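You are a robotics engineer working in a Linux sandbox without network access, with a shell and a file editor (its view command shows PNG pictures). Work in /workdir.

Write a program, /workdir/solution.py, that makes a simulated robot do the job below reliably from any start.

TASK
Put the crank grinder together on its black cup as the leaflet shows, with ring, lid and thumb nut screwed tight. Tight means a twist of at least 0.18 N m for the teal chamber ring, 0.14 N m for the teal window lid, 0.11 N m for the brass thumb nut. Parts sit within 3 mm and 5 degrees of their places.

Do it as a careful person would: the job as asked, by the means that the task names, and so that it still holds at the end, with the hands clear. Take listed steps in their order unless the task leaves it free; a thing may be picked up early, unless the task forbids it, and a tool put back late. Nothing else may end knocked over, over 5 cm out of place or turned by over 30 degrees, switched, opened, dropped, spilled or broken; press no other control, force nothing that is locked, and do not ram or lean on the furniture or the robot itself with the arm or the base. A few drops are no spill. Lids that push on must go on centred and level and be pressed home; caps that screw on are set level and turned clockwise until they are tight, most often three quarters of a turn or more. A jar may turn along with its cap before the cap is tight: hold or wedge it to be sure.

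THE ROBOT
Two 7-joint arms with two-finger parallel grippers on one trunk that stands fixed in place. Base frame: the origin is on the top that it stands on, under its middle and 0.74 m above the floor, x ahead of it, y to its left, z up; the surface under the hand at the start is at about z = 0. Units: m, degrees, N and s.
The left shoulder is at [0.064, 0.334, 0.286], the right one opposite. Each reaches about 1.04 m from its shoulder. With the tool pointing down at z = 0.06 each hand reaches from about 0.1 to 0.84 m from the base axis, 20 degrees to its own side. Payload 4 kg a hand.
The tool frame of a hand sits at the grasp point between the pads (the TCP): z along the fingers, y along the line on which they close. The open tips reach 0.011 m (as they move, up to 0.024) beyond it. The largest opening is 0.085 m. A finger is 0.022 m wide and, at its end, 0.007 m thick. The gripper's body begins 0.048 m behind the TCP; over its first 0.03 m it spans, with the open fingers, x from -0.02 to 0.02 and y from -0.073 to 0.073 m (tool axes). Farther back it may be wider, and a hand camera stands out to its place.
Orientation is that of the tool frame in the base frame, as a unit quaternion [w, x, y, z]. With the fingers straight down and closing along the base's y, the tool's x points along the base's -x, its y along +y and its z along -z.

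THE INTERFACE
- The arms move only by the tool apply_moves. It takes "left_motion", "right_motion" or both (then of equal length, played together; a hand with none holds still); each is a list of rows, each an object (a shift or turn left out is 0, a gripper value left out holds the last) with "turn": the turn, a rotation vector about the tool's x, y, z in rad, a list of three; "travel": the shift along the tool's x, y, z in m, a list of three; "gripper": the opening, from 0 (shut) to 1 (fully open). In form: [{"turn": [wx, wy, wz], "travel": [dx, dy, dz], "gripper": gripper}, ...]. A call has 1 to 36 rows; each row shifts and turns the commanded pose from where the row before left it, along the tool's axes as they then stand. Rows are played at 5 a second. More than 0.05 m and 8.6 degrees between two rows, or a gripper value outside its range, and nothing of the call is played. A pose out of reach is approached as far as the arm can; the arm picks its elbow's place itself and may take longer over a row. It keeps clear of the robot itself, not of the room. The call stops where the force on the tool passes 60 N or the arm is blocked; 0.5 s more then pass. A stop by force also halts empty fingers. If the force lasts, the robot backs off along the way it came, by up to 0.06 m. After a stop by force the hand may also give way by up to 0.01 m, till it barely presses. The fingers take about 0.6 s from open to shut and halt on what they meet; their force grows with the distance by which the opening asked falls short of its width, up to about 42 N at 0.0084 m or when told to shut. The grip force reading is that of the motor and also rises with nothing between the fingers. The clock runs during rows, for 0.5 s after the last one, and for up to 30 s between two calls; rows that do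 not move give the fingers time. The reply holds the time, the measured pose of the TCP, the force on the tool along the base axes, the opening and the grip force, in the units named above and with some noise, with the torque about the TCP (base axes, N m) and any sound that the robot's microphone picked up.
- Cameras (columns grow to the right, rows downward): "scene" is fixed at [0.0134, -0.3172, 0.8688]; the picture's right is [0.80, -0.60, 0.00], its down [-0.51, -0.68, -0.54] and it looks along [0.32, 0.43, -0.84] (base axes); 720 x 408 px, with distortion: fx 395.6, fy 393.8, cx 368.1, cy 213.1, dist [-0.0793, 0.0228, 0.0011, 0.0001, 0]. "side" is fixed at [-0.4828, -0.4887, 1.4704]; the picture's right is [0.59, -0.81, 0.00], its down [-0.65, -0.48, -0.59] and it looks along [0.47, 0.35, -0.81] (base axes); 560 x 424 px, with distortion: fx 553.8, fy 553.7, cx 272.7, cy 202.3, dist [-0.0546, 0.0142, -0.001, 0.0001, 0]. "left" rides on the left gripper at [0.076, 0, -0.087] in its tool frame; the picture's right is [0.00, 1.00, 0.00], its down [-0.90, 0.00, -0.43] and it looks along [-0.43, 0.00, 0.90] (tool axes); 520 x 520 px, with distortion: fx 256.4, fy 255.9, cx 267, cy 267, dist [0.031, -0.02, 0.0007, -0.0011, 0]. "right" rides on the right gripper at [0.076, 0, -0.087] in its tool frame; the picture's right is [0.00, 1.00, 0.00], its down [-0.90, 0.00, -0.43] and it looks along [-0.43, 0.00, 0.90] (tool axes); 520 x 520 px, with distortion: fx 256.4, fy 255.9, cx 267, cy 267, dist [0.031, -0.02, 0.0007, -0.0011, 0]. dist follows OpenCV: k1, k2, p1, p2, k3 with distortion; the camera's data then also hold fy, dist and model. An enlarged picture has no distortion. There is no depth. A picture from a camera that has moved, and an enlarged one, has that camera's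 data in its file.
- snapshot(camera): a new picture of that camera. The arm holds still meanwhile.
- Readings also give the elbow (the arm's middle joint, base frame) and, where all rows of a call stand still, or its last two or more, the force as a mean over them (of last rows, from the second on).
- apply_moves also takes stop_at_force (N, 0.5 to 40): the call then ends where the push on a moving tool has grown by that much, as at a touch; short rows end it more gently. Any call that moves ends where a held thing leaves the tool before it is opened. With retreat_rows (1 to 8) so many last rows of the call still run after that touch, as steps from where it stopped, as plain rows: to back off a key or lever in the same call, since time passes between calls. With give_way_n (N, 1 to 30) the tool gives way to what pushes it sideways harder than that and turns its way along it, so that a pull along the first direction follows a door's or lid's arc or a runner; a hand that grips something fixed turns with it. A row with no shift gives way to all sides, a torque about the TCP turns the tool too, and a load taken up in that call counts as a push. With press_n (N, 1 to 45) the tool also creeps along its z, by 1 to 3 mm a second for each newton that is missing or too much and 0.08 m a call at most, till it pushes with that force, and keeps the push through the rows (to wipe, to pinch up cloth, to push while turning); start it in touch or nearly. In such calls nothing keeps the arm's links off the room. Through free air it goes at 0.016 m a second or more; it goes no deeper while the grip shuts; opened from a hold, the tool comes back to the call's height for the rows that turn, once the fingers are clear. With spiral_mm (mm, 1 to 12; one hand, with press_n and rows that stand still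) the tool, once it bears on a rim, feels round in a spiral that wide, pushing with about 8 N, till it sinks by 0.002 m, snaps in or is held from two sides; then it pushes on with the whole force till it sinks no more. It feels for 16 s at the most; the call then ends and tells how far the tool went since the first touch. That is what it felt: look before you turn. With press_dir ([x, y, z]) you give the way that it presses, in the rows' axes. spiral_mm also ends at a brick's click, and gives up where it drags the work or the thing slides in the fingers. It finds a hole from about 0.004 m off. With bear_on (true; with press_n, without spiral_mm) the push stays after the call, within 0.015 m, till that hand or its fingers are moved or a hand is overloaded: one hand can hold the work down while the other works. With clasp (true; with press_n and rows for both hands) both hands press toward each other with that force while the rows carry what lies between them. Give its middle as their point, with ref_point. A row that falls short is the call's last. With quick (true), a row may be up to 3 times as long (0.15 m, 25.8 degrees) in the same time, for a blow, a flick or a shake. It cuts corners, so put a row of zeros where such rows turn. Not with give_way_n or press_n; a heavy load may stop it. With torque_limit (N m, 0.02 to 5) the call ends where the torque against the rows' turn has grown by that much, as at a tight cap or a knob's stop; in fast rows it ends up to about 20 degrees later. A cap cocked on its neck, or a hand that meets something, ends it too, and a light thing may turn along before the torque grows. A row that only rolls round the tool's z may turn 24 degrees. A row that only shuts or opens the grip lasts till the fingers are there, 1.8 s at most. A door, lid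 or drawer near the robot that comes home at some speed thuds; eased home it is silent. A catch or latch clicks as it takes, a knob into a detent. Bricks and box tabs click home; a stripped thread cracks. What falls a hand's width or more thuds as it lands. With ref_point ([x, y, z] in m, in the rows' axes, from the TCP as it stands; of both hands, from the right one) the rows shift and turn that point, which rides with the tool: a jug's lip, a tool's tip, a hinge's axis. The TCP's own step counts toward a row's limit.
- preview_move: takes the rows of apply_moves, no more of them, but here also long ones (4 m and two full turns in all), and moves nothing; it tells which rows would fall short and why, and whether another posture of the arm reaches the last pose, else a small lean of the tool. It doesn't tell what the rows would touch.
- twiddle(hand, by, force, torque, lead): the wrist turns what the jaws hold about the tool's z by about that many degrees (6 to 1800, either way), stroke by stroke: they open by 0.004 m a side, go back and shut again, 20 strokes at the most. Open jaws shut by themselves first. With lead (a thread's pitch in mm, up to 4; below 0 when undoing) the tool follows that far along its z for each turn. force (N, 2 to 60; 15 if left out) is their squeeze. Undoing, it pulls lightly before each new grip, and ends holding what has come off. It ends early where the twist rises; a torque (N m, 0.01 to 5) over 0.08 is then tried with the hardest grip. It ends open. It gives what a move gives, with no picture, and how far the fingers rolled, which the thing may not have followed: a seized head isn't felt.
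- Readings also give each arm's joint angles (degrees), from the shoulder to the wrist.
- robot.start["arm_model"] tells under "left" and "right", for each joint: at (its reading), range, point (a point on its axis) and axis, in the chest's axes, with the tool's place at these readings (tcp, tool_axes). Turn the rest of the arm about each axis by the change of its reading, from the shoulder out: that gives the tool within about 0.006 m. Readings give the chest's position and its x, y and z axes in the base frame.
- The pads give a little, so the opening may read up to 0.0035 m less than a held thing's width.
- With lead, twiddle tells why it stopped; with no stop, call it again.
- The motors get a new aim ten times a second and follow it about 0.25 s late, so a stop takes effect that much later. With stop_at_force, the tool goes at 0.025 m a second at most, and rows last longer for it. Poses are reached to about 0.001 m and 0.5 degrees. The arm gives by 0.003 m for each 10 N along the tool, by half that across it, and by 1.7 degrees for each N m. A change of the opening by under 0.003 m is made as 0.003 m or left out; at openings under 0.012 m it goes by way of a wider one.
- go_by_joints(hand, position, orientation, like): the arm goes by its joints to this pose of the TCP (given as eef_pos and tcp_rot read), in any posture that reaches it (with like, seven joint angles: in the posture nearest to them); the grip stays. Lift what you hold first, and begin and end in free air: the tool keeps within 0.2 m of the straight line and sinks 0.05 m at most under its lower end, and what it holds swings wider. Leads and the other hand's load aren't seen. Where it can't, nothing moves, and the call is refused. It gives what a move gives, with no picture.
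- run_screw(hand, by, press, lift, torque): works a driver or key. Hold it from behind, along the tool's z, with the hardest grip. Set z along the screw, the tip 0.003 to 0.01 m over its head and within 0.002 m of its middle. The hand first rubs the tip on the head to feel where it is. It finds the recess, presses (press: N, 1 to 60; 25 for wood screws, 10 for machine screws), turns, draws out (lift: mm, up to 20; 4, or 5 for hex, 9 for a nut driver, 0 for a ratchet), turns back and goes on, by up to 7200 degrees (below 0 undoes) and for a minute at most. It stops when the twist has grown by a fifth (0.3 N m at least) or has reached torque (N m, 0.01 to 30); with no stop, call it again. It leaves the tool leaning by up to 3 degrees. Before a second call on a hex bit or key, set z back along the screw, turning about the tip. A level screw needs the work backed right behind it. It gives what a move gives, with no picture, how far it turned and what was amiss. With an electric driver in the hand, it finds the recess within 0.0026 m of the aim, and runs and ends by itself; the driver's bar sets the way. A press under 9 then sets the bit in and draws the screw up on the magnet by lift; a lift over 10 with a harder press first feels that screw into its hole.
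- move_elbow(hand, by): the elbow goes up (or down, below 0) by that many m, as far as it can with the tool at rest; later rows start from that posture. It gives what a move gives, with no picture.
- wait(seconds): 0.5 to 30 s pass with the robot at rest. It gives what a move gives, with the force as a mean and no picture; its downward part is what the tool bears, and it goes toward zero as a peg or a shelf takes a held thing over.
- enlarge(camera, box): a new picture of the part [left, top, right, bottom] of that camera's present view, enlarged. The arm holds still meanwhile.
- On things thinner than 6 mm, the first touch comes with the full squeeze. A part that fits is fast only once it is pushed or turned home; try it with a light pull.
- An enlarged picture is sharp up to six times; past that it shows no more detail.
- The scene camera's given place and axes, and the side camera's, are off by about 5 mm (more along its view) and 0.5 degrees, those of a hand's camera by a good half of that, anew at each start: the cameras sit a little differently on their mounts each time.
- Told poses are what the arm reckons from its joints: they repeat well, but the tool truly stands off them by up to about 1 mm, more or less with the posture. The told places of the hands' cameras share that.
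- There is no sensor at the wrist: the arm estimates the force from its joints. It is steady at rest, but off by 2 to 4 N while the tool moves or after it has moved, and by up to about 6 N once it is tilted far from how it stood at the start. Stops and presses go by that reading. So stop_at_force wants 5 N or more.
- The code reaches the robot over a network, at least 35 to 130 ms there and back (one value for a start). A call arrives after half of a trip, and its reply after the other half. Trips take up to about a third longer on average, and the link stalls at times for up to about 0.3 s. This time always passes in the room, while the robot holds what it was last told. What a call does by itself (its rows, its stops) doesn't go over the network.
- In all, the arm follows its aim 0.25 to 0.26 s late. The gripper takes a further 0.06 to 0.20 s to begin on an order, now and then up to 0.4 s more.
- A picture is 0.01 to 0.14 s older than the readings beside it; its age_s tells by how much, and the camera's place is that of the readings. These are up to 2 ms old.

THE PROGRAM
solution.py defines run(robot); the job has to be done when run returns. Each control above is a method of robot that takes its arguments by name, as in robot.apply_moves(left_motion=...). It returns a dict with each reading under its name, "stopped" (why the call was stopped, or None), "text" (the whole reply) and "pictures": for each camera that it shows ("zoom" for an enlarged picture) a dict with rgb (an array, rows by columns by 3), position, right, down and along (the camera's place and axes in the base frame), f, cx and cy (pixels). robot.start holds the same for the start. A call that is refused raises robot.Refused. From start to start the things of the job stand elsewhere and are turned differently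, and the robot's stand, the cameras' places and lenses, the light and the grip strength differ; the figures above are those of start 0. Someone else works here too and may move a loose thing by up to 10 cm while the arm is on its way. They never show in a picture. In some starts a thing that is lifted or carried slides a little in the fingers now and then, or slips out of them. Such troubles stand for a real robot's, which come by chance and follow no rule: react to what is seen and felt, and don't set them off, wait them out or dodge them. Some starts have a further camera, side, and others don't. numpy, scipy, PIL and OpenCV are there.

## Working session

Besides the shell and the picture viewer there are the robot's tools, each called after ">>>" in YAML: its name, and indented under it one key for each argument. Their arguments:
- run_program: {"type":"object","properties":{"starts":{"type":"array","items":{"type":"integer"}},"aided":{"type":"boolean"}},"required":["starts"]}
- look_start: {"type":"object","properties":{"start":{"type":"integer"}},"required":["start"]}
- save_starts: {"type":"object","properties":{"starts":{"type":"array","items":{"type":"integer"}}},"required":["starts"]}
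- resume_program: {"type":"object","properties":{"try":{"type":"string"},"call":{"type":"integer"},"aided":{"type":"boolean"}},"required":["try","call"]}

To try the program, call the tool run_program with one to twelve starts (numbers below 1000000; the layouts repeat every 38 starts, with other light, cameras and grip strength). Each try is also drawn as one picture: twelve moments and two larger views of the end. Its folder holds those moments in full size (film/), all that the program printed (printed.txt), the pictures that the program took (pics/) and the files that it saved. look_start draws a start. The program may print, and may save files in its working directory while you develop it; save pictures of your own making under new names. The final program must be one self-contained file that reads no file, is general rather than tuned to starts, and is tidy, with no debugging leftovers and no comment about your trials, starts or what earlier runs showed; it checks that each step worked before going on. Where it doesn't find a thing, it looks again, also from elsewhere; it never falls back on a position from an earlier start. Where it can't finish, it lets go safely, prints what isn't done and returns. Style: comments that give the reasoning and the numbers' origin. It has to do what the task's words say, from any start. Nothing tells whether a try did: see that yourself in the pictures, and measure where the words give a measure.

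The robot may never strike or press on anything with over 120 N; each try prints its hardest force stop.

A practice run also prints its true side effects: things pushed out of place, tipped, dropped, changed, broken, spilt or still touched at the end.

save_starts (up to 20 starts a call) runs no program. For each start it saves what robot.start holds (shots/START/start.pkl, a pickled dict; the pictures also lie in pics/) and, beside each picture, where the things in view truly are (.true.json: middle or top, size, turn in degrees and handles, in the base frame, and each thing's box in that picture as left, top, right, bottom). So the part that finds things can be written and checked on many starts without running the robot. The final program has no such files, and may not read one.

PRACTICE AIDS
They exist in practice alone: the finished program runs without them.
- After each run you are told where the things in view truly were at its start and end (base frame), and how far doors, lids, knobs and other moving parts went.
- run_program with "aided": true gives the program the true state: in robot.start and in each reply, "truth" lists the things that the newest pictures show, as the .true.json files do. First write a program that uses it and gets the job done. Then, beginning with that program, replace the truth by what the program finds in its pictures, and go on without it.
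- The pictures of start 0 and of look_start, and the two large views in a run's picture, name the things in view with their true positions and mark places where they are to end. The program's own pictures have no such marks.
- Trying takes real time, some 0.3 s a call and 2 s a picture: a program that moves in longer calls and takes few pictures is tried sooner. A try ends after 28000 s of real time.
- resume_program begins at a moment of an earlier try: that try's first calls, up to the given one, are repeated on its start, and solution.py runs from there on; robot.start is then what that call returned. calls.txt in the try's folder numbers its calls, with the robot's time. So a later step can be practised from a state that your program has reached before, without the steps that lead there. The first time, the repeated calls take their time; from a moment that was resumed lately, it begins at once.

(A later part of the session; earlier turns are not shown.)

View /tmp/m.png

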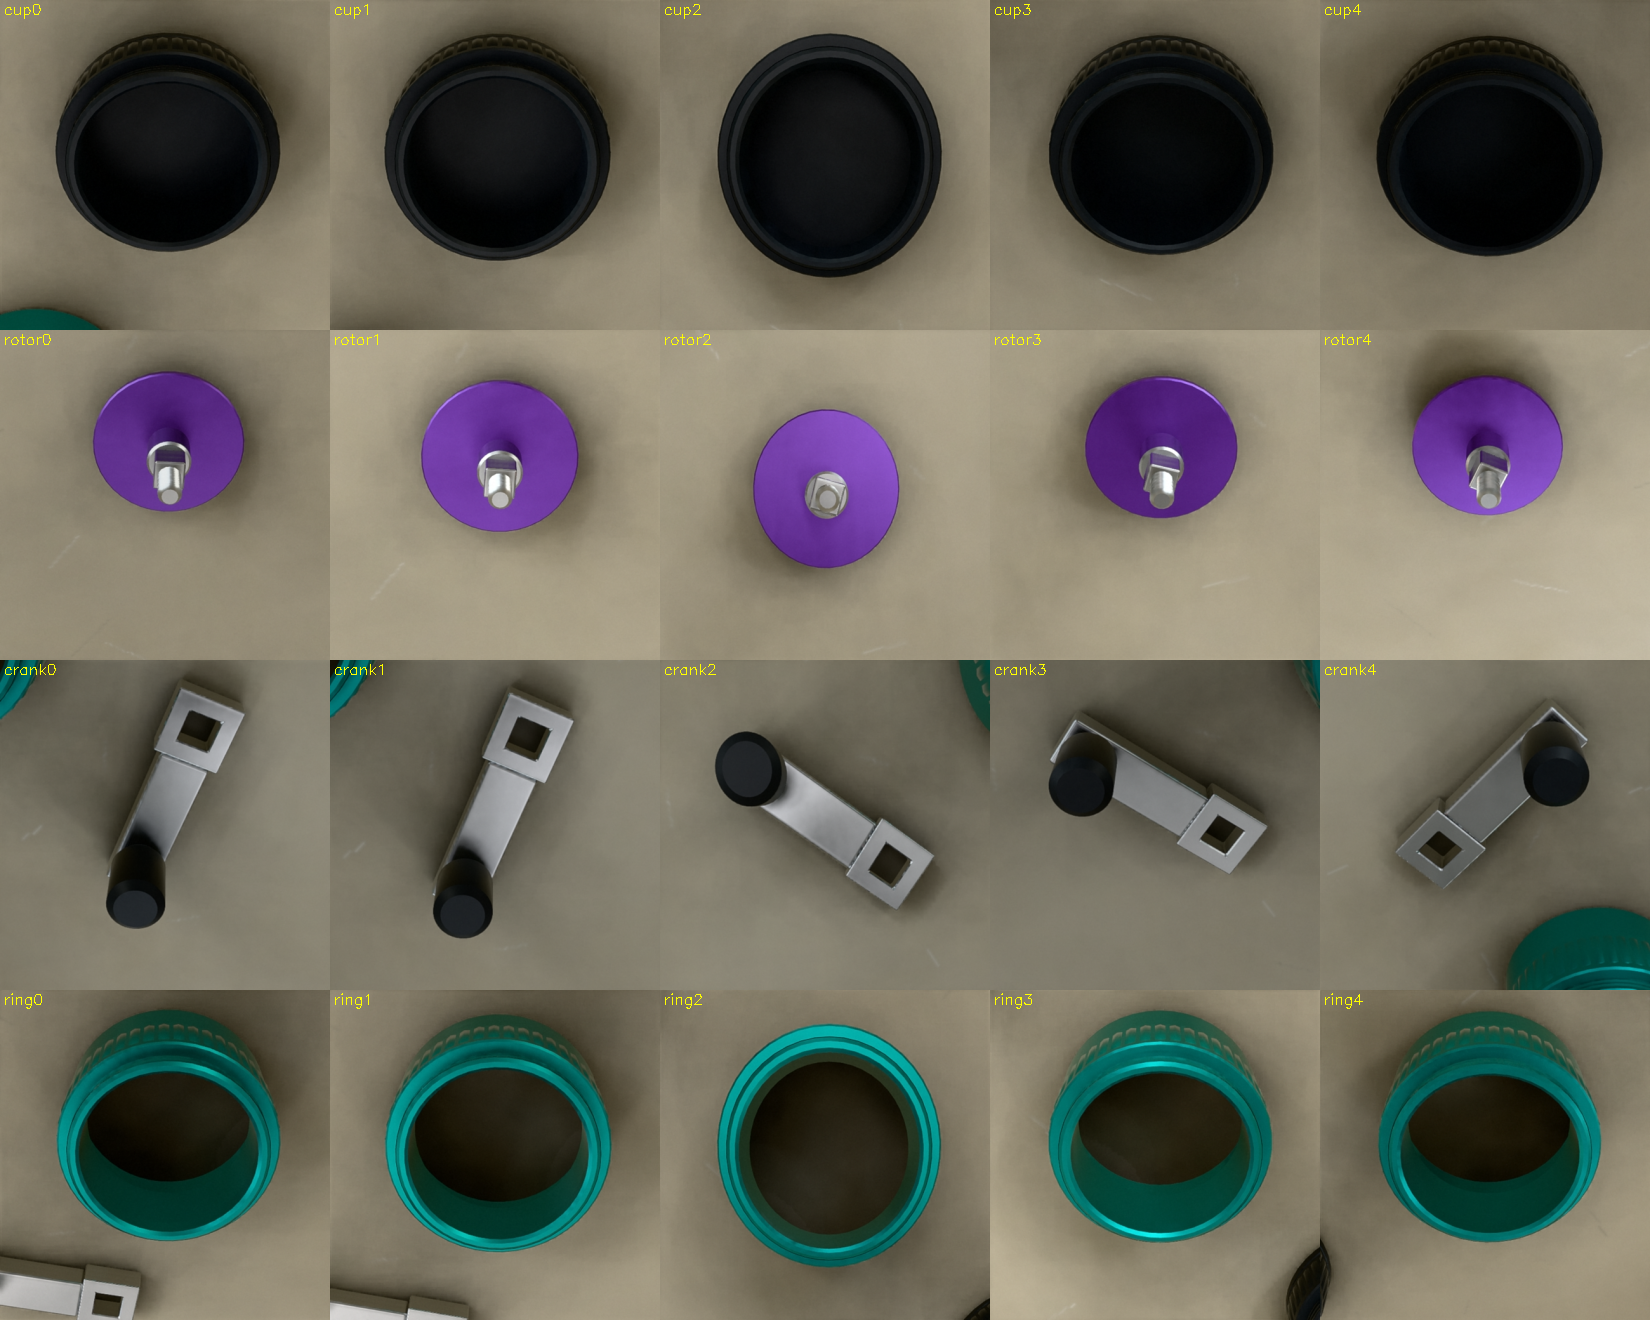

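```bash
cd /workdir; ls; ls src dev runs; cat src/a_head.py
```

```text
dev
pics
runs
shots
solution.py
src
start0
dev:
aid.py
e1.py
e2.py
e3.py
e4.py
e5.py
kin0.py
lib0.py
mont.py
off.py

runs:
003_start0
004_start0
005_start0
006_start0
007_start0
008_start18
008_start4
008_start9

src:
a_head.py
c_arm.py
d_rig.py
e_view.py
"""Assemble the crank grinder on its black cup."""
from collections import namedtuple

import cv2
import numpy as np
from scipy.optimize import least_squares
from scipy.spatial.transform import Rotation

MM = 0.001
UP = np.array([0.0, 0.0, 1.0])
HANDS = ("left", "right")
OTHER = {"left": "right", "right": "left"}


class Trouble(Exception):
    """A step did not work out; the caller may look again and repeat it."""


class Slipped(Trouble):
    """The held part has left the fingers."""


# ---------------------------------------------------------------- geometry

def vec(*values):
    return np.array(values, float)


def norm(v):
    return np.linalg.norm(v, axis=-1)


def wrap(angle, period=360.0):
    return (angle + period / 2) % period - period / 2


def heading(v):
    return np.degrees(np.arctan2(v[..., 1], v[..., 0]))


def toward(yaw):
    """Level unit vector(s) with the given heading in degrees."""
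    a = np.radians(yaw)
    return np.stack([np.cos(a), np.sin(a), np.zeros_like(a)], -1)


def rotation(rotvec):
    """Matrices for an array of rotation vectors (rad)."""
    rotvec = np.array(rotvec, float)
    return Rotation.from_rotvec(rotvec.reshape(-1, 3)).as_matrix().reshape(rotvec.shape + (3,))


def rotvec(matrix):
    return Rotation.from_matrix(matrix.reshape(-1, 3, 3)).as_rotvec().reshape(matrix.shape[:-1])


def spin(yaw):
    return rotation(np.radians(yaw)[..., None] * UP)


def apply(matrix, v):
    return np.einsum("...ij,...j->...i", matrix, v)


# A tool pose is six numbers: the TCP, the yaw in degrees (the heading of the tool's x, where the
# camera sits) and the level rotation vector, in degrees, by which the tool leans from straight
# down. Yaw is never wrapped, so a straight line between two poses says which way the wrist rolls.
DOWN = np.diag([1.0, -1.0, -1.0])


def pose_at(point, yaw, pitch=0.0):
    """A positive pitch swings the fingers toward the camera's side and the wrist away from it."""
    return np.r_[point, yaw, -pitch * toward(yaw + 90.0)[:2]]


def axes_of(pose):
    lean = np.concatenate([pose[..., 4:6], np.zeros_like(pose[..., :1])], -1)
    return rotation(np.radians(lean)) @ spin(pose[..., 3]) @ DOWN


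def pose_of(point, axes):
    hinge = np.cross(-UP, axes[:, 2])
    lean = hinge * np.arctan2(norm(hinge), -axes[2, 2]) / max(norm(hinge), 1e-12)
    return np.r_[point, heading(rotation(-lean) @ axes[:, 0]), np.degrees(lean[:2])]


def shifted(pose, shift):
    return pose + np.r_[shift, 0.0, 0.0, 0.0]


def reach(gap):
    """How far the finger tips stand beyond the TCP: 11 mm when open, and more as the 57.5 mm
    links swing in (24 mm when shut, as the robot's description says)."""
    return 0.011 + np.sqrt(0.0575 ** 2 - (gap / 2 - 0.0056) ** 2) - 0.044
```

```bash
cd /workdir; cat src/c_arm.py src/d_rig.py
```

```text
# ---------------------------------------------------------------- arms and obstacles

class Arm:
    """Kinematics of one arm from the robot's own model, for whole arrays of postures at once."""

    def __init__(self, start, hand):
        model = start["arm_model"][hand]
        chest, origin = np.array(start["chest axes"]).T, np.array(start["chest position"])
        self.at, self.range = np.array(model["at"]), np.array(model["range"])
        self.points = np.array(model["point"]) @ chest.T + origin
        self.axes = np.array(model["axis"]) @ chest.T
        self.axes /= norm(self.axes)[:, None]
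        self.tcp = chest @ model["tcp"] + origin
        self.tool = chest @ np.array(model["tool_axes"]).T
        # With all joints at zero the arm points straight up: that shows the lengths of upper
        # arm, forearm and hand, and the sense in which each joint counts.
        tcp, self.zero_tool, points, axes = self.forward(np.zeros(7))
        self.sense = np.sign(axes[:, 1] + axes[:, 2])
        self.shoulder = np.r_[points[0, :2], points[1, 2]]
        self.lengths = np.diff([points[1, 2], points[3, 2], points[5, 2], tcp[2]])

    def forward(self, q):
        """TCP, tool axes, and a point and the direction of each joint's axis."""
        turns = rotation(np.radians(q - self.at)[..., None] * self.axes)
        total, shift = np.broadcast_to(np.eye(3), q.shape[:-1] + (3, 3)), np.zeros(q.shape[:-1] + (3,))
        points, axes = [], []
        for i in range(7):
            points.append(total @ self.points[i] + shift)
            axes.append(total @ self.axes[i])
            total = total @ turns[..., i, :, :]
            shift = points[-1] - total @ self.points[i]
        return total @ self.tcp + shift, total @ self.tool, np.stack(points, -2), np.stack(axes, -2)

    def upright(self, poses):
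        """Joint angles with the elbow straight up, good to a degree or two; NaN out of reach."""
        upper, fore, hand = self.lengths
        tool = axes_of(poses)
        wrist = poses[..., :3] - hand * tool[..., 2] - self.shoulder
        span = norm(wrist)
        with np.errstate(invalid="ignore"):
            elbow = np.arccos((span ** 2 - upper ** 2 - fore ** 2) / (2 * upper * fore))
        swing = np.arctan2(wrist[..., 1], wrist[..., 0])
        lift = np.arccos(wrist[..., 2] / span) - np.arctan2(fore * np.sin(elbow), upper + fore * np.cos(elbow))
        forearm = spin(np.degrees(swing)) @ rotation(np.nan_to_num(lift + elbow)[..., None] * vec(0, 1, 0))
        rest = np.swapaxes(forearm, -1, -2) @ tool @ self.zero_tool.T
        angles = [swing, lift, 0 * swing, elbow, np.arctan2(rest[..., 1, 2], rest[..., 0, 2]),
                  np.arccos(np.clip(rest[..., 2, 2], -1, 1)), np.arctan2(rest[..., 2, 1], -rest[..., 2, 0])]
        return np.degrees(np.stack(angles, -1)) * self.sense

    def follow(self, q, paths):
        """Joint angles along paths (path, step, 6). apply_moves makes the least joint motion
        for each step, so the same rule foretells its postures; NaN where it would fall short."""
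        q = np.tile(q, (len(paths), 1))
        tools, out = axes_of(paths), np.empty(paths.shape[:2] + (7,))
        lost = np.zeros(len(paths), bool)
        for k in range(paths.shape[1]):
            for _ in range(2):
                tcp, tool, points, axes = self.forward(q)
                error = np.concatenate([paths[:, k, :3] - tcp, rotvec(tools[:, k] @ np.swapaxes(tool, 1, 2))], 1)
                jac = np.concatenate([np.cross(axes, tcp[:, None] - points), axes], 2)
                gain = np.linalg.solve(np.swapaxes(jac, 1, 2) @ jac + 1e-4 * np.eye(6), error[..., None])
                q = q + np.degrees(jac @ gain)[..., 0]
            lost |= norm(error[:, :3]) > 0.01
            out[:, k] = np.where(lost[:, None], np.nan, q)
        return out

    def slack(self, q):
        """Degrees to the nearest joint limit. A nearly straight elbow or wrist counts as a limit
        too: there the joints have to race for the tool to keep its line."""
        room = np.minimum(q - self.range[:, 0], self.range[:, 1] - q).min(-1)
        return np.nan_to_num(np.minimum(room, np.minimum(q[..., 3] - 20, np.abs(q[..., 5]) - 4)), nan=-99.0)

    def balls(self, q, gap):
        """Centres and radii of balls that cover hand, forearm and upper arm."""
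        tcp, tool, points, _ = self.forward(np.nan_to_num(q))
        hand = hand_balls(gap)
        share = np.linspace(0, 1, 6)[1:, None]
        wrist, elbow = points[..., 5:6, :], points[..., 3:4, :]
        centres = [tcp[..., None, :] + hand[:, :3] @ np.swapaxes(tool, -1, -2),
                   wrist + share * (elbow - wrist), elbow + share * (self.shoulder - elbow)]
        return np.concatenate(centres, -2), np.r_[hand[:, 3], [0.052] * 5, [0.062] * 5]


def hand_balls(gap):
    """x, y, z and radius in the tool frame, measured on pictures that one hand took of the other."""
    tip, balls = reach(gap), []
    for side in (-1, 1):
        balls += [(x, side * (gap / 2 + 0.004), tip - 0.005, 0.005) for x in (-0.006, 0.006)]
        balls += [(x, side * (gap / 2 + 0.007), tip - back, 0.008) for x in (-0.004, 0.004) for back in (0.015, 0.028)]
        balls += [(0, side * (gap / 2 + 0.013), tip - 0.052, 0.02),
                  (0, side * (0.042 + gap / 6), -0.058, 0.02), (0, side * (0.042 + gap / 6), -0.08, 0.02),
                  (0.058, side * 0.022, -0.15, 0.03)]
    balls += [(0, 0, -0.072, 0.026), (-0.04, 0, -0.098, 0.027), (0.083, 0, -0.097, 0.023), (0.055, 0, -0.113, 0.012)]
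    balls += [(0, 0, z, 0.042) for z in (-0.12, -0.16, -0.21)] + [(0, 0, z, 0.05) for z in (-0.26, -0.31)]
    return np.array(balls)


# An obstacle is a function that gives the distance of points from its surface.

def outside(*excess):
    excess = np.stack(excess)
    return np.linalg.norm(np.maximum(excess, 0), axis=0) + np.minimum(excess.max(0), 0)


def drum(centre, radius, height):
    return lambda p: outside(norm(p[..., :2] - centre[:2]) - radius, p[..., 2] - height)


def block(centre, yaw, size):
    def distance(p):
        excess = np.abs((p - centre) @ spin(yaw)) - np.array(size) / 2
        return outside(*np.moveaxis(excess, -1, 0))
    return distance


def rod(a, b, radius):
    def distance(p):
        share = np.clip((p - a) @ (b - a) / norm(b - a) ** 2, 0, 1)
        return norm(p - a - share[..., None] * (b - a)) - radius
    return distance


# The leaflet is a 420 x 297 mm board that leans back by 27 degrees on a stand 193 mm deep.
BOARD_WIDTH, BOARD_LENGTH, BOARD_LEAN, BOARD_DEPTH = 0.42, 0.297, np.radians(27), 0.193


def easel(foot, yaw):
    """foot: the middle of the board's lower edge; yaw: the heading from its face to its back."""
    def distance(p):
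        back, side, up = np.moveaxis((p - foot) @ spin(yaw), -1, 0)
        return outside(up * np.sin(BOARD_LEAN) - back * np.cos(BOARD_LEAN), back - BOARD_DEPTH,
                       np.abs(side) - BOARD_WIDTH / 2, up - BOARD_LENGTH * np.cos(BOARD_LEAN))
    return distance


# The robot's trunk, measured on pictures: a round foot, a neck, a flat bracket and a pole that leans back.
TRUNK = [drum(vec(0, 0), 0.053, 0.037), drum(vec(0, 0), 0.038, 0.08),
         block(vec(-0.018, 0, 0.086), 0.0, (0.178, 0.058, 0.03)), rod(vec(0, 0, 0.09), vec(-0.14, 0, 0.7), 0.024),
         rod(vec(-0.14, 0, 0.7), vec(-0.08, 0, 0.95), 0.07)]


# ---------------------------------------------------------------- moving

FULL_GAP = 0.085
SHUT = 0.0


def opening(gap):
    return float(np.clip(gap / FULL_GAP, 0.0, 1.0))


def polyline(corners, step, turn=8.0):
    """Poses along straight legs, at most `step` and `turn` degrees apart. Each corner comes twice,
    so that the arm, which follows 0.25 s late, does not cut it."""
    poses = []
    for a, b in zip(corners[:-1], corners[1:]):
        d = b - a
        count = int(np.ceil(max(norm(d[:3]) / step, (abs(d[3]) + norm(d[4:])) / turn, 1e-6)))
        poses += [a] * bool(poses) + list(np.linspace(a, b, count + 1)[1:])
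    return np.array(poses)


def rows_along(start, poses):
    poses = np.vstack([start, poses])
    tools = axes_of(poses)
    back = np.swapaxes(tools[:-1], 1, 2)
    return [{"travel": t.tolist(), "turn": w.tolist()}
            for t, w in zip(apply(back, np.diff(poses[:, :3], axis=0)), rotvec(back @ tools[1:]))]


class Rig:
    """The robot's readings, and motion that keeps clear of the obstacles it is told about."""

    def __init__(self, robot):
        self.robot = robot
        self.state = dict(robot.start)
        self.arms = {hand: Arm(robot.start, hand) for hand in HANDS}
        # Each arm stands on a column of 47 mm radius with the shoulder's housing on top.
        self.body = TRUNK + [drum(arm.shoulder, 0.05, 0.3) for arm in self.arms.values()]
        self.housings = [rod(arm.shoulder - 0.06 * UP, arm.shoulder, 0.072) for arm in self.arms.values()]
        self.random = np.random.default_rng(0)

    def call(self, name, **arguments):
        try:
            reply = getattr(self.robot, name)(**arguments)
        except self.robot.Refused as refusal:
            raise Trouble(f"{name} was refused: {refusal}") from None
        self.state.update(reply)
        return reply

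    def pose(self, hand):
        w, x, y, z = self.state[hand + "_tcp_rot"]
        return pose_of(np.array(self.state[hand + "_eef_pos"]), Rotation.from_quat([x, y, z, w]).as_matrix())

    def joints(self, hand):
        return np.array(self.state[hand + "_joint angles"])

    def gap(self, hand):
        return float(np.clip(self.state[hand + "_finger_gap"], 0.0, FULL_GAP))

    def play(self, hand, rows, **options):
        """Plays rows, 36 to a call. Returns why they stopped early, or None."""
        for first in range(0, len(rows), 36):
            stopped = self.call("apply_moves", **{hand + "_motion": rows[first:first + 36]}, **options)["stopped"]
            if stopped and "left the tool" in stopped:
                raise Slipped(stopped)
            if stopped:
                return stopped
        return None

    def line(self, hand, goal, step=0.02, **options):
        """Straight to a nearby pose, rolling the short way round."""
        start = self.pose(hand)
        start[3] = goal[3] - wrap(goal[3] - start[3])
        return self.play(hand, rows_along(start, polyline([start, goal], step)), **options)

    def shift(self, hand, by, step=0.02, **options):
        return self.line(hand, shifted(self.pose(hand), by), step, **options)

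    def set_gap(self, hand, gap):
        self.play(hand, [{"gripper": opening(gap)}])

    def clearance(self, hand, q, gap, obstacles, load=None, other=None):
        """Least distance, for each posture, of the arm and its load (balls in the tool frame)
        from the obstacles, the table, the robot's body and the other arm (joints, gap)."""
        arm = self.arms[hand]
        centres, radii = arm.balls(q, gap)
        if load is not None:
            tcp, tool, _, _ = arm.forward(np.nan_to_num(q))
            centres = np.concatenate([tcp[..., None, :] + load[:, :3] @ np.swapaxes(tool, -1, -2), centres], -2)
            radii = np.r_[load[:, 3], radii]
        # The upper arm starts at its own shoulder, so it is left out against the body.
        low, low_radii = centres[..., :-5, :], radii[:-5]
        gaps = [(obstacle(low) - low_radii).min(-1) for obstacle in obstacles + self.body + self.housings]
        gaps.append((TRUNK[-2](centres) - radii).min(-1))
        # The table's height is known to a millimetre, so it needs less room than what was seen.
        gaps.append((low[..., 2] - low_radii).min(-1) + 0.012)
        if other is not False:
            others, other_radii = self.arms[OTHER[hand]].balls(*(other or (self.joints(OTHER[hand]), self.gap(OTHER[hand]))))
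            squares = (centres ** 2).sum(-1)[..., None] + (others ** 2).sum(-1) - 2 * centres @ others.T
            gaps.append((np.sqrt(np.abs(squares)) - radii[:, None] - other_radii).min((-1, -2)))
        return np.min(gaps, 0)

    def reachable(self, hand, start, poses):
        """The robot's own check, which also knows how far it keeps from itself."""
        picked = poses[np.unique(np.linspace(0, len(poses) - 1, 36).round().astype(int))]
        return "every row is in reach" in self.call("preview_move", **{hand + "_motion": rows_along(start, picked)})["text"]

    def routes(self, start, goal, attempt):
        """Corners of candidate paths: first straight and over the top, then by random detours."""
        middle = (start + goal) / 2
        top = max(start[2], goal[2])
        raised = lambda pose, z: np.r_[pose[:2], z, pose[3:]]
        if attempt == 0:
            yield [start, goal]
            for z in top + vec(0.0, 0.04, 0.1, 0.2):
                yield [start, raised(start, z), raised(goal, z), goal]
            return
        for _ in range(25):
            scatter = self.random.normal(size=6) * vec(0.05, 0.05, 0, 25, 4, 4) * attempt
            via = raised(middle + scatter, min(start[2], goal[2]) + self.random.choice([0, 0.03, 0.08, 0.16]) * attempt)
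            z = max(via[2], top)
            yield [start, via, goal]
            yield [start, raised(start, z), raised(via, z), raised(goal, z), goal]

    def plan(self, hand, goal, obstacles, load=None, then=(), step=0.04, margin=0.015, attempts=4):
        """Poses of a clear path to the goal from which the poses `then` can be reached in turn, or None."""
        arm, start, gap = self.arms[hand], self.pose(hand), self.gap(hand)
        goals = [goal + vec(0, 0, 0, 360 * k, 0, 0) for k in range(-2, 3) if abs(goal[3] + 360 * k - start[3]) < 400]
        slack_now = arm.slack(self.joints(hand))
        for attempt in range(attempts):
            routes = [route for end in goals for route in self.routes(start, end, attempt)]
            paths = [np.vstack([start, polyline(route, 0.02)]) for route in routes]
            tails = [polyline([path[-1]] + [pose + path[-1] - goal for pose in then], 0.03) if then else path[-1:]
                     for path in paths]
            count = max(len(path) + len(tail) for path, tail in zip(paths, tails))
            poses = np.array([np.vstack([path, tail] + [tail[-1]] * (count - len(path) - len(tail)))
                              for path, tail in zip(paths, tails)])
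            joints = arm.follow(self.joints(hand), poses)
            costs = []
            for index in np.flatnonzero(arm.slack(joints).min(1) > min(2.5, slack_now - 0.5)):
                path = paths[index]
                clear = self.clearance(hand, joints[index, :len(path)], gap, obstacles, load)
                # A path that begins or ends in a tight spot has to gain room as it leaves the spot.
                need = np.minimum.reduce([np.full(len(path), margin)] + [
                    clear[end] - 0.002 + 0.1 * norm(path[:, :3] - path[end, :3]) for end in (0, -1)])
                if (clear >= need).all() and clear[-1] > 0:
                    # Height costs extra with a load: what slips from low down stays upright.
                    height = 0 if load is None else 600 * path[:, 2].mean()
                    costs.append((len(path) + height, index))
            for _, index in sorted(costs)[:3]:
                if self.reachable(hand, start, poses[index, 1:]):
                    return polyline(routes[index], step)
        return None

    def travel(self, hand, goal, obstacles, load=None, then=(), **options):
        step = 0.04 if load is None else 0.025
        path = self.plan(hand, goal, obstacles, load, then, step, **options)
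        if path is None:
            raise Trouble(f"the {hand} arm finds no clear way")
        stopped = self.play(hand, rows_along(self.pose(hand), path))
        if stopped or norm(self.pose(hand)[:3] - goal[:3]) > 0.005:
            raise Trouble(f"the {hand} arm fell short ({stopped})")
```

```bash
cd /workdir; cat src/e_view.py; cat dev/aid.py dev/off.py dev/mont.py
```

```text
# ---------------------------------------------------------------- pictures and outlines

class View:
    """A picture with its camera. For a hand camera, `tool` is the hand's pose and `mount` the
    camera's error on it: a shift (m) and a turn (rad), both in the tool's axes."""

    def __init__(self, picture, tool=None, mount=None):
        self.picture, self.tool = picture, tool
        self.rgb = np.asarray(picture["rgb"])
        self.size = vec(*self.rgb.shape[1::-1])
        self.focal = vec(picture["f"], picture.get("fy", picture["f"]))
        self.middle = vec(picture["cx"], picture["cy"])
        self.dist = picture.get("dist")
        self.remount(np.zeros(6) if mount is None else mount)

    def remount(self, mount):
        tool = np.eye(3) if self.tool is None else axes_of(self.tool)
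        self.origin = self.picture["position"] + tool @ mount[:3]
        self.axes = rotation(tool @ mount[3:]) @ np.array([self.picture[k] for k in ("right", "down", "along")]).T

    def project(self, points):
        local = (points - self.origin) @ self.axes
        xy = local[..., :2] / np.maximum(local[..., 2:], 1e-3)
        if self.dist is not None:
            k1, k2, p1, p2, k3 = self.dist
            x, y = xy[..., 0], xy[..., 1]
            # Beyond the picture's corners the lens polynomial would fold back into the picture.
            r2 = np.minimum(x * x + y * y, 2.5)
            xy = xy * (1 + r2 * (k1 + r2 * (k2 + r2 * k3)))[..., None] + np.stack(
                [2 * p1 * x * y + p2 * (r2 + 2 * x * x), p1 * (r2 + 2 * y * y) + 2 * p2 * x * y], -1)
        return xy * self.focal + self.middle

    def shows(self, pixels, border=0):
        return ((pixels >= border) & (pixels <= self.size - 1 - border)).all(-1)

    def scale(self, point):
        """Pixels to a metre at that point."""
        return self.focal[0] / ((point - self.origin) @ self.axes[:, 2])


def sample(image, pixels):
    return cv2.remap(image, pixels.astype(np.float32), None, cv2.INTER_LINEAR, borderMode=cv2.BORDER_REPLICATE)


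class Spot(namedtuple("Spot", "point axes")):
    """Where a part is: the middle of its underside, and its axes (z up when it stands upright)."""

    def moved(self, change):
        return Spot(self.point + change[:3], rotation(change[3:]) @ self.axes)

    def place(self, local):
        return self.point + local @ self.axes.T

    def within(self, pose):
        """The same spot in the frame of a tool pose."""
        tool = axes_of(pose)
        return Spot((self.point - pose[:3]) @ tool, tool.T @ self.axes)

    def carried(self, pose):
        """The reverse of `within`."""
        tool = axes_of(pose)
        return Spot(pose[:3] + tool @ self.point, tool @ self.axes)

    @property
    def tilt(self):
        return np.degrees(np.arccos(np.clip(self.axes[2, 2], -1, 1)))

    @property
    def yaw(self):
        return heading(self.axes[:, 0])


def standing(point, yaw=0.0):
    return Spot(np.array(point, float), spin(yaw))


class Shape:
    """The edges of a part and the solids that can hide them, in mm from the middle of its underside.
    circles: (radius, z[, x]); lines: (x, y, z, x, y, z); tubes: (inner, outer, low, high[, x])."""

    def __init__(self, circles=(), tubes=(), lines=()):
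        points, tangents, groups = [], [], []
        for radius, z, *x in circles:
            around = np.linspace(0, 360, int(24 + 3 * radius), endpoint=False)
            points.append(radius * toward(around) + vec(sum(x), 0, z))
            tangents.append(toward(around + 90))
        for line in lines:
            a, b = vec(*line[:3]), vec(*line[3:])
            points.append(np.linspace(a, b, int(3 + 1.5 * norm(b - a)))[1:-1])
            tangents.append(np.tile((b - a) / norm(b - a), (len(points[-1]), 1)))
        self.group = np.concatenate([np.full(len(p), i) for i, p in enumerate(points)])
        self.points, self.tangents = np.concatenate(points) * MM, np.concatenate(tangents)
        self.tubes = np.array([list(tube) + [0] * (5 - len(tube)) for tube in tubes]).reshape(-1, 5) * MM

    def visible(self, view, spot, gap=None):
        """Which edge points neither the part itself nor the fingers (at this gap) hide."""
        sight = (view.origin - spot.point) @ spot.axes - self.points
        rays = self.points[:, None] + (sight / norm(sight)[:, None])[:, None] * np.arange(0.7, 50, 0.7)[:, None] * MM
        hidden = np.zeros(rays.shape[:2], bool)
        for inner, outer, low, high, x in self.tubes:
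            radius = np.hypot(rays[..., 0] - x, rays[..., 1])
            hidden |= (radius >= inner) & (radius < outer) & (rays[..., 2] > low) & (rays[..., 2] < high)
        if gap is not None:
            x, y, z = np.moveaxis((spot.place(rays) - view.tool[:3]) @ axes_of(view.tool), -1, 0)
            hidden |= (np.abs(x) < 0.012) & (np.abs(np.abs(y) - gap / 2 - 0.007) < 0.0077) & (z < reach(gap) + MM)
        return ~hidden.any(1) & view.shows(view.project(spot.place(self.points)), 3)


class Tracer:
    """Lays a shape's edges on the edges in one picture."""

    def __init__(self, view, shape, gap=None):
        self.view, self.shape, self.gap = view, shape, gap
        # A logarithm makes the faint edges of black parts count like those of bright ones.
        self.image = cv2.GaussianBlur(np.log(view.rgb.astype(np.float32) + 20), (0, 0), 1.0)

    def profiles(self, spot, width):
        """For each visible edge point the picture's edge strength along its normal, a pixel apart."""
        index = np.flatnonzero(self.shape.visible(self.view, spot, self.gap))
        if len(index) < 12:
            raise Trouble("the part is out of the picture")
        points = self.shape.points[index]
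        pixels = self.view.project(spot.place(points))
        along = self.view.project(spot.place(points + 0.1 * MM * self.shape.tangents[index])) - pixels
        along /= norm(along)[:, None]
        normals = along[:, ::-1] * vec(1, -1)
        across = pixels[:, None] + np.arange(-width - 1, width + 2)[:, None] * normals[:, None]
        values = sum(sample(self.image, across + k * along[:, None]) for k in (-2, 0, 2)) / 3
        return index, pixels, normals, norm(values[:, 2:] - values[:, :-2]) / 2

    def search(self, spot, radius):
        """The shift across the part's axis, up to `radius`, that puts most of its edges on edges."""
        scale = self.view.scale(spot.point)
        width = int(radius * scale * 1.1) + 2
        index, pixels, normals, strength = self.profiles(spot, width)
        strength = np.minimum(strength, 0.12) ** 0.5
        steps = np.arange(-radius, radius, 1.5 / scale)
        grid = np.stack(np.meshgrid(steps, steps), -1).reshape(-1, 2)
        grid = grid[norm(grid) <= radius]
        points = spot.place(self.shape.points[index])
        slopes = np.array([((self.view.project(points + MM * axis) - pixels) * normals).sum(1) / MM for axis in spot.axes.T[:2]])
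        columns = np.clip(np.rint(grid @ slopes).astype(int) + width, 0, 2 * width)
        score = strength[np.arange(len(index)), columns].mean(1)
        return Spot(spot.point + spot.axes[:, :2] @ grid[score.argmax()], spot.axes), score.max()

    def match(self, spot, width):
        """Pairs each edge point with the strongest picture edge near it, to a part of a pixel."""
        index, pixels, normals, strength = self.profiles(spot, int(2 * width) + 1)
        left, mid, right = strength[:, :-2], strength[:, 1:-1], strength[:, 2:]
        offsets = np.arange(mid.shape[1]) - mid.shape[1] // 2
        peaks = np.where((mid > left) & (mid >= right) & (mid > 0.012), mid ** 0.5, 0) * np.exp(-0.5 * (offsets / width) ** 2)
        pick = np.arange(len(index)), peaks.argmax(1)
        found = peaks[pick] > 0
        a, b, c = left[pick][found], mid[pick][found], right[pick][found]
        offset = offsets[pick[1]][found] + 0.5 * (a - c) / (a - 2 * b + c)
        self.seen, self.index, self.normals = len(index), index[found], normals[found]
        self.targets = pixels[found] + offset[:, None] * self.normals
        self.weights = np.minimum(b / 0.05, 1.0) ** 0.5

    def misses(self, spot):
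        return ((self.view.project(spot.place(self.shape.points[self.index])) - self.targets) * self.normals).sum(1)

    def support(self, spot):
        """The share of the visible edge points that lie on a picture edge."""
        self.match(spot, 1.5)
        return (self.weights * (np.abs(self.misses(spot)) < 1.3)).sum() / self.seen


def solve(residuals, spread):
    """Robust least squares for a change whose entries are expected within `spread` (0: fixed)."""
    spread = np.array(spread, float)
    free = np.eye(len(spread))[spread > 0] * spread
    x = np.zeros(len(free))
    for _ in range(4):
        misses = residuals(x @ free)
        jac = np.array([residuals((x + 0.01 * unit) @ free) - misses for unit in np.eye(len(x))]).T / 0.01
        # Edge points err in runs, not one by one: ten of them count as one good to half a pixel.
        weights = 0.4 / (1 + (misses / 1.0) ** 2)
        x = x - np.linalg.solve(jac.T @ (weights[:, None] * jac) + np.eye(len(x)), jac.T @ (weights * misses) + x)
    return x @ free


def refine(tracer, start, spread, widths=(5, 3, 2, 1.5), first=None):
    """The spot near `start` (within `spread`: shift in m, turn in rad) that fits the picture best."""
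    spot = first or start
    for width in widths:
        tracer.match(spot, width)
        spot = start.moved(solve(lambda change: tracer.weights * tracer.misses(start.moved(change)), spread))
    return spot

import pickle, time
np.set_printoptions(precision=4, suppress=True, linewidth=170)
def thing(T,n): return [t for t in T if n in t['name']][0]
NAMES=['cup','screen','ring','plate','rotor','lid','crank','nut']
def true_furniture(T):
    out=[]
    for t in T:
        c=np.array(t['centre'])
        if t['name']=='leaflet': out.append(easel(c*[1,1,0]-0.0965*toward(t['yaw']+90.),t['yaw']+90.))
        if 'carton' in t['name']: out.append(block(c,float(t['yaw']),t['size']))
    return out
def dump(pic,name,**extra):
    cv2.imwrite(name+'.png',pic['rgb'][:,:,::-1]); d={k:v for k,v in pic.items() if k!='rgb'}; d.update(extra); pickle.dump(d,open(name+'.pk','wb'))
import glob,sys,os,pickle,json,time
for f in sorted(glob.glob('/workdir/src/[a-y]_*.py')): exec(compile(open(f).read(),f,'exec'))
exec(open('/workdir/dev/aid.py').read())
sys.path.insert(0,'/workdir/dev'); from mont import mont
def load(name,mount=None):
    d=pickle.load(open(name+'.pk','rb')); d['rgb']=np.ascontiguousarray(cv2.imread(name+'.png')[:,:,::-1]); return View(d,d.get('pose'),mount)
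def overlay(view,shape,spot,gap=None,k=1,gamma=0.7,text=''):
    im=cv2.resize(view.rgb[:,:,::-1],None,fx=k,fy=k,interpolation=cv2.INTER_CUBIC); im=(255*(im/255.)**gamma).astype(np.uint8)
    for u in view.project(spot.place(shape.points[shape.visible(view,spot,gap)])): cv2.circle(im,tuple(np.int32(((u+.5)*k-.5)*16)),12,(0,0,255) if im[...,2].mean()<1.3*im[...,1].mean() else (0,255,0),-1,cv2.LINE_AA,4)
    cv2.putText(im,text,(4,22),0,0.7,(0,255,255),2)
    return im
import sys,cv2,numpy as np
def mont(files,cols,size=400,out='/tmp/m.png',rot=False):
    ims=[]
    for f in files:
        i=cv2.imread(f) if isinstance(f,str) else f
        o=np.zeros((size,size,3),np.uint8)
        if i is not None:
            if rot: i=cv2.rotate(i,cv2.ROTATE_180)
            k=size/max(i.shape[:2]); i=cv2.resize(i,None,fx=k,fy=k,interpolation=cv2.INTER_AREA); o[:i.shape[0],:i.shape[1]]=i[:size,:size]
        if isinstance(f,str): cv2.putText(o,f.split('/')[-1][:-4],(3,14),0,0.5,(0,255,255),1)
        ims.append(o)
    while len(ims)%cols: ims.append(np.zeros((size,size,3),np.uint8))
    cv2.imwrite(out,np.vstack([np.hstack(ims[i:i+cols]) for i in range(0,len(ims),cols)]))
if __name__=='__main__':
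    a=sys.argv[1:]; rot='-r' in a; a=[x for x in a if x!='-r']
    mont(a[2:],int(a[0]),int(a[1]),rot=rot)
```

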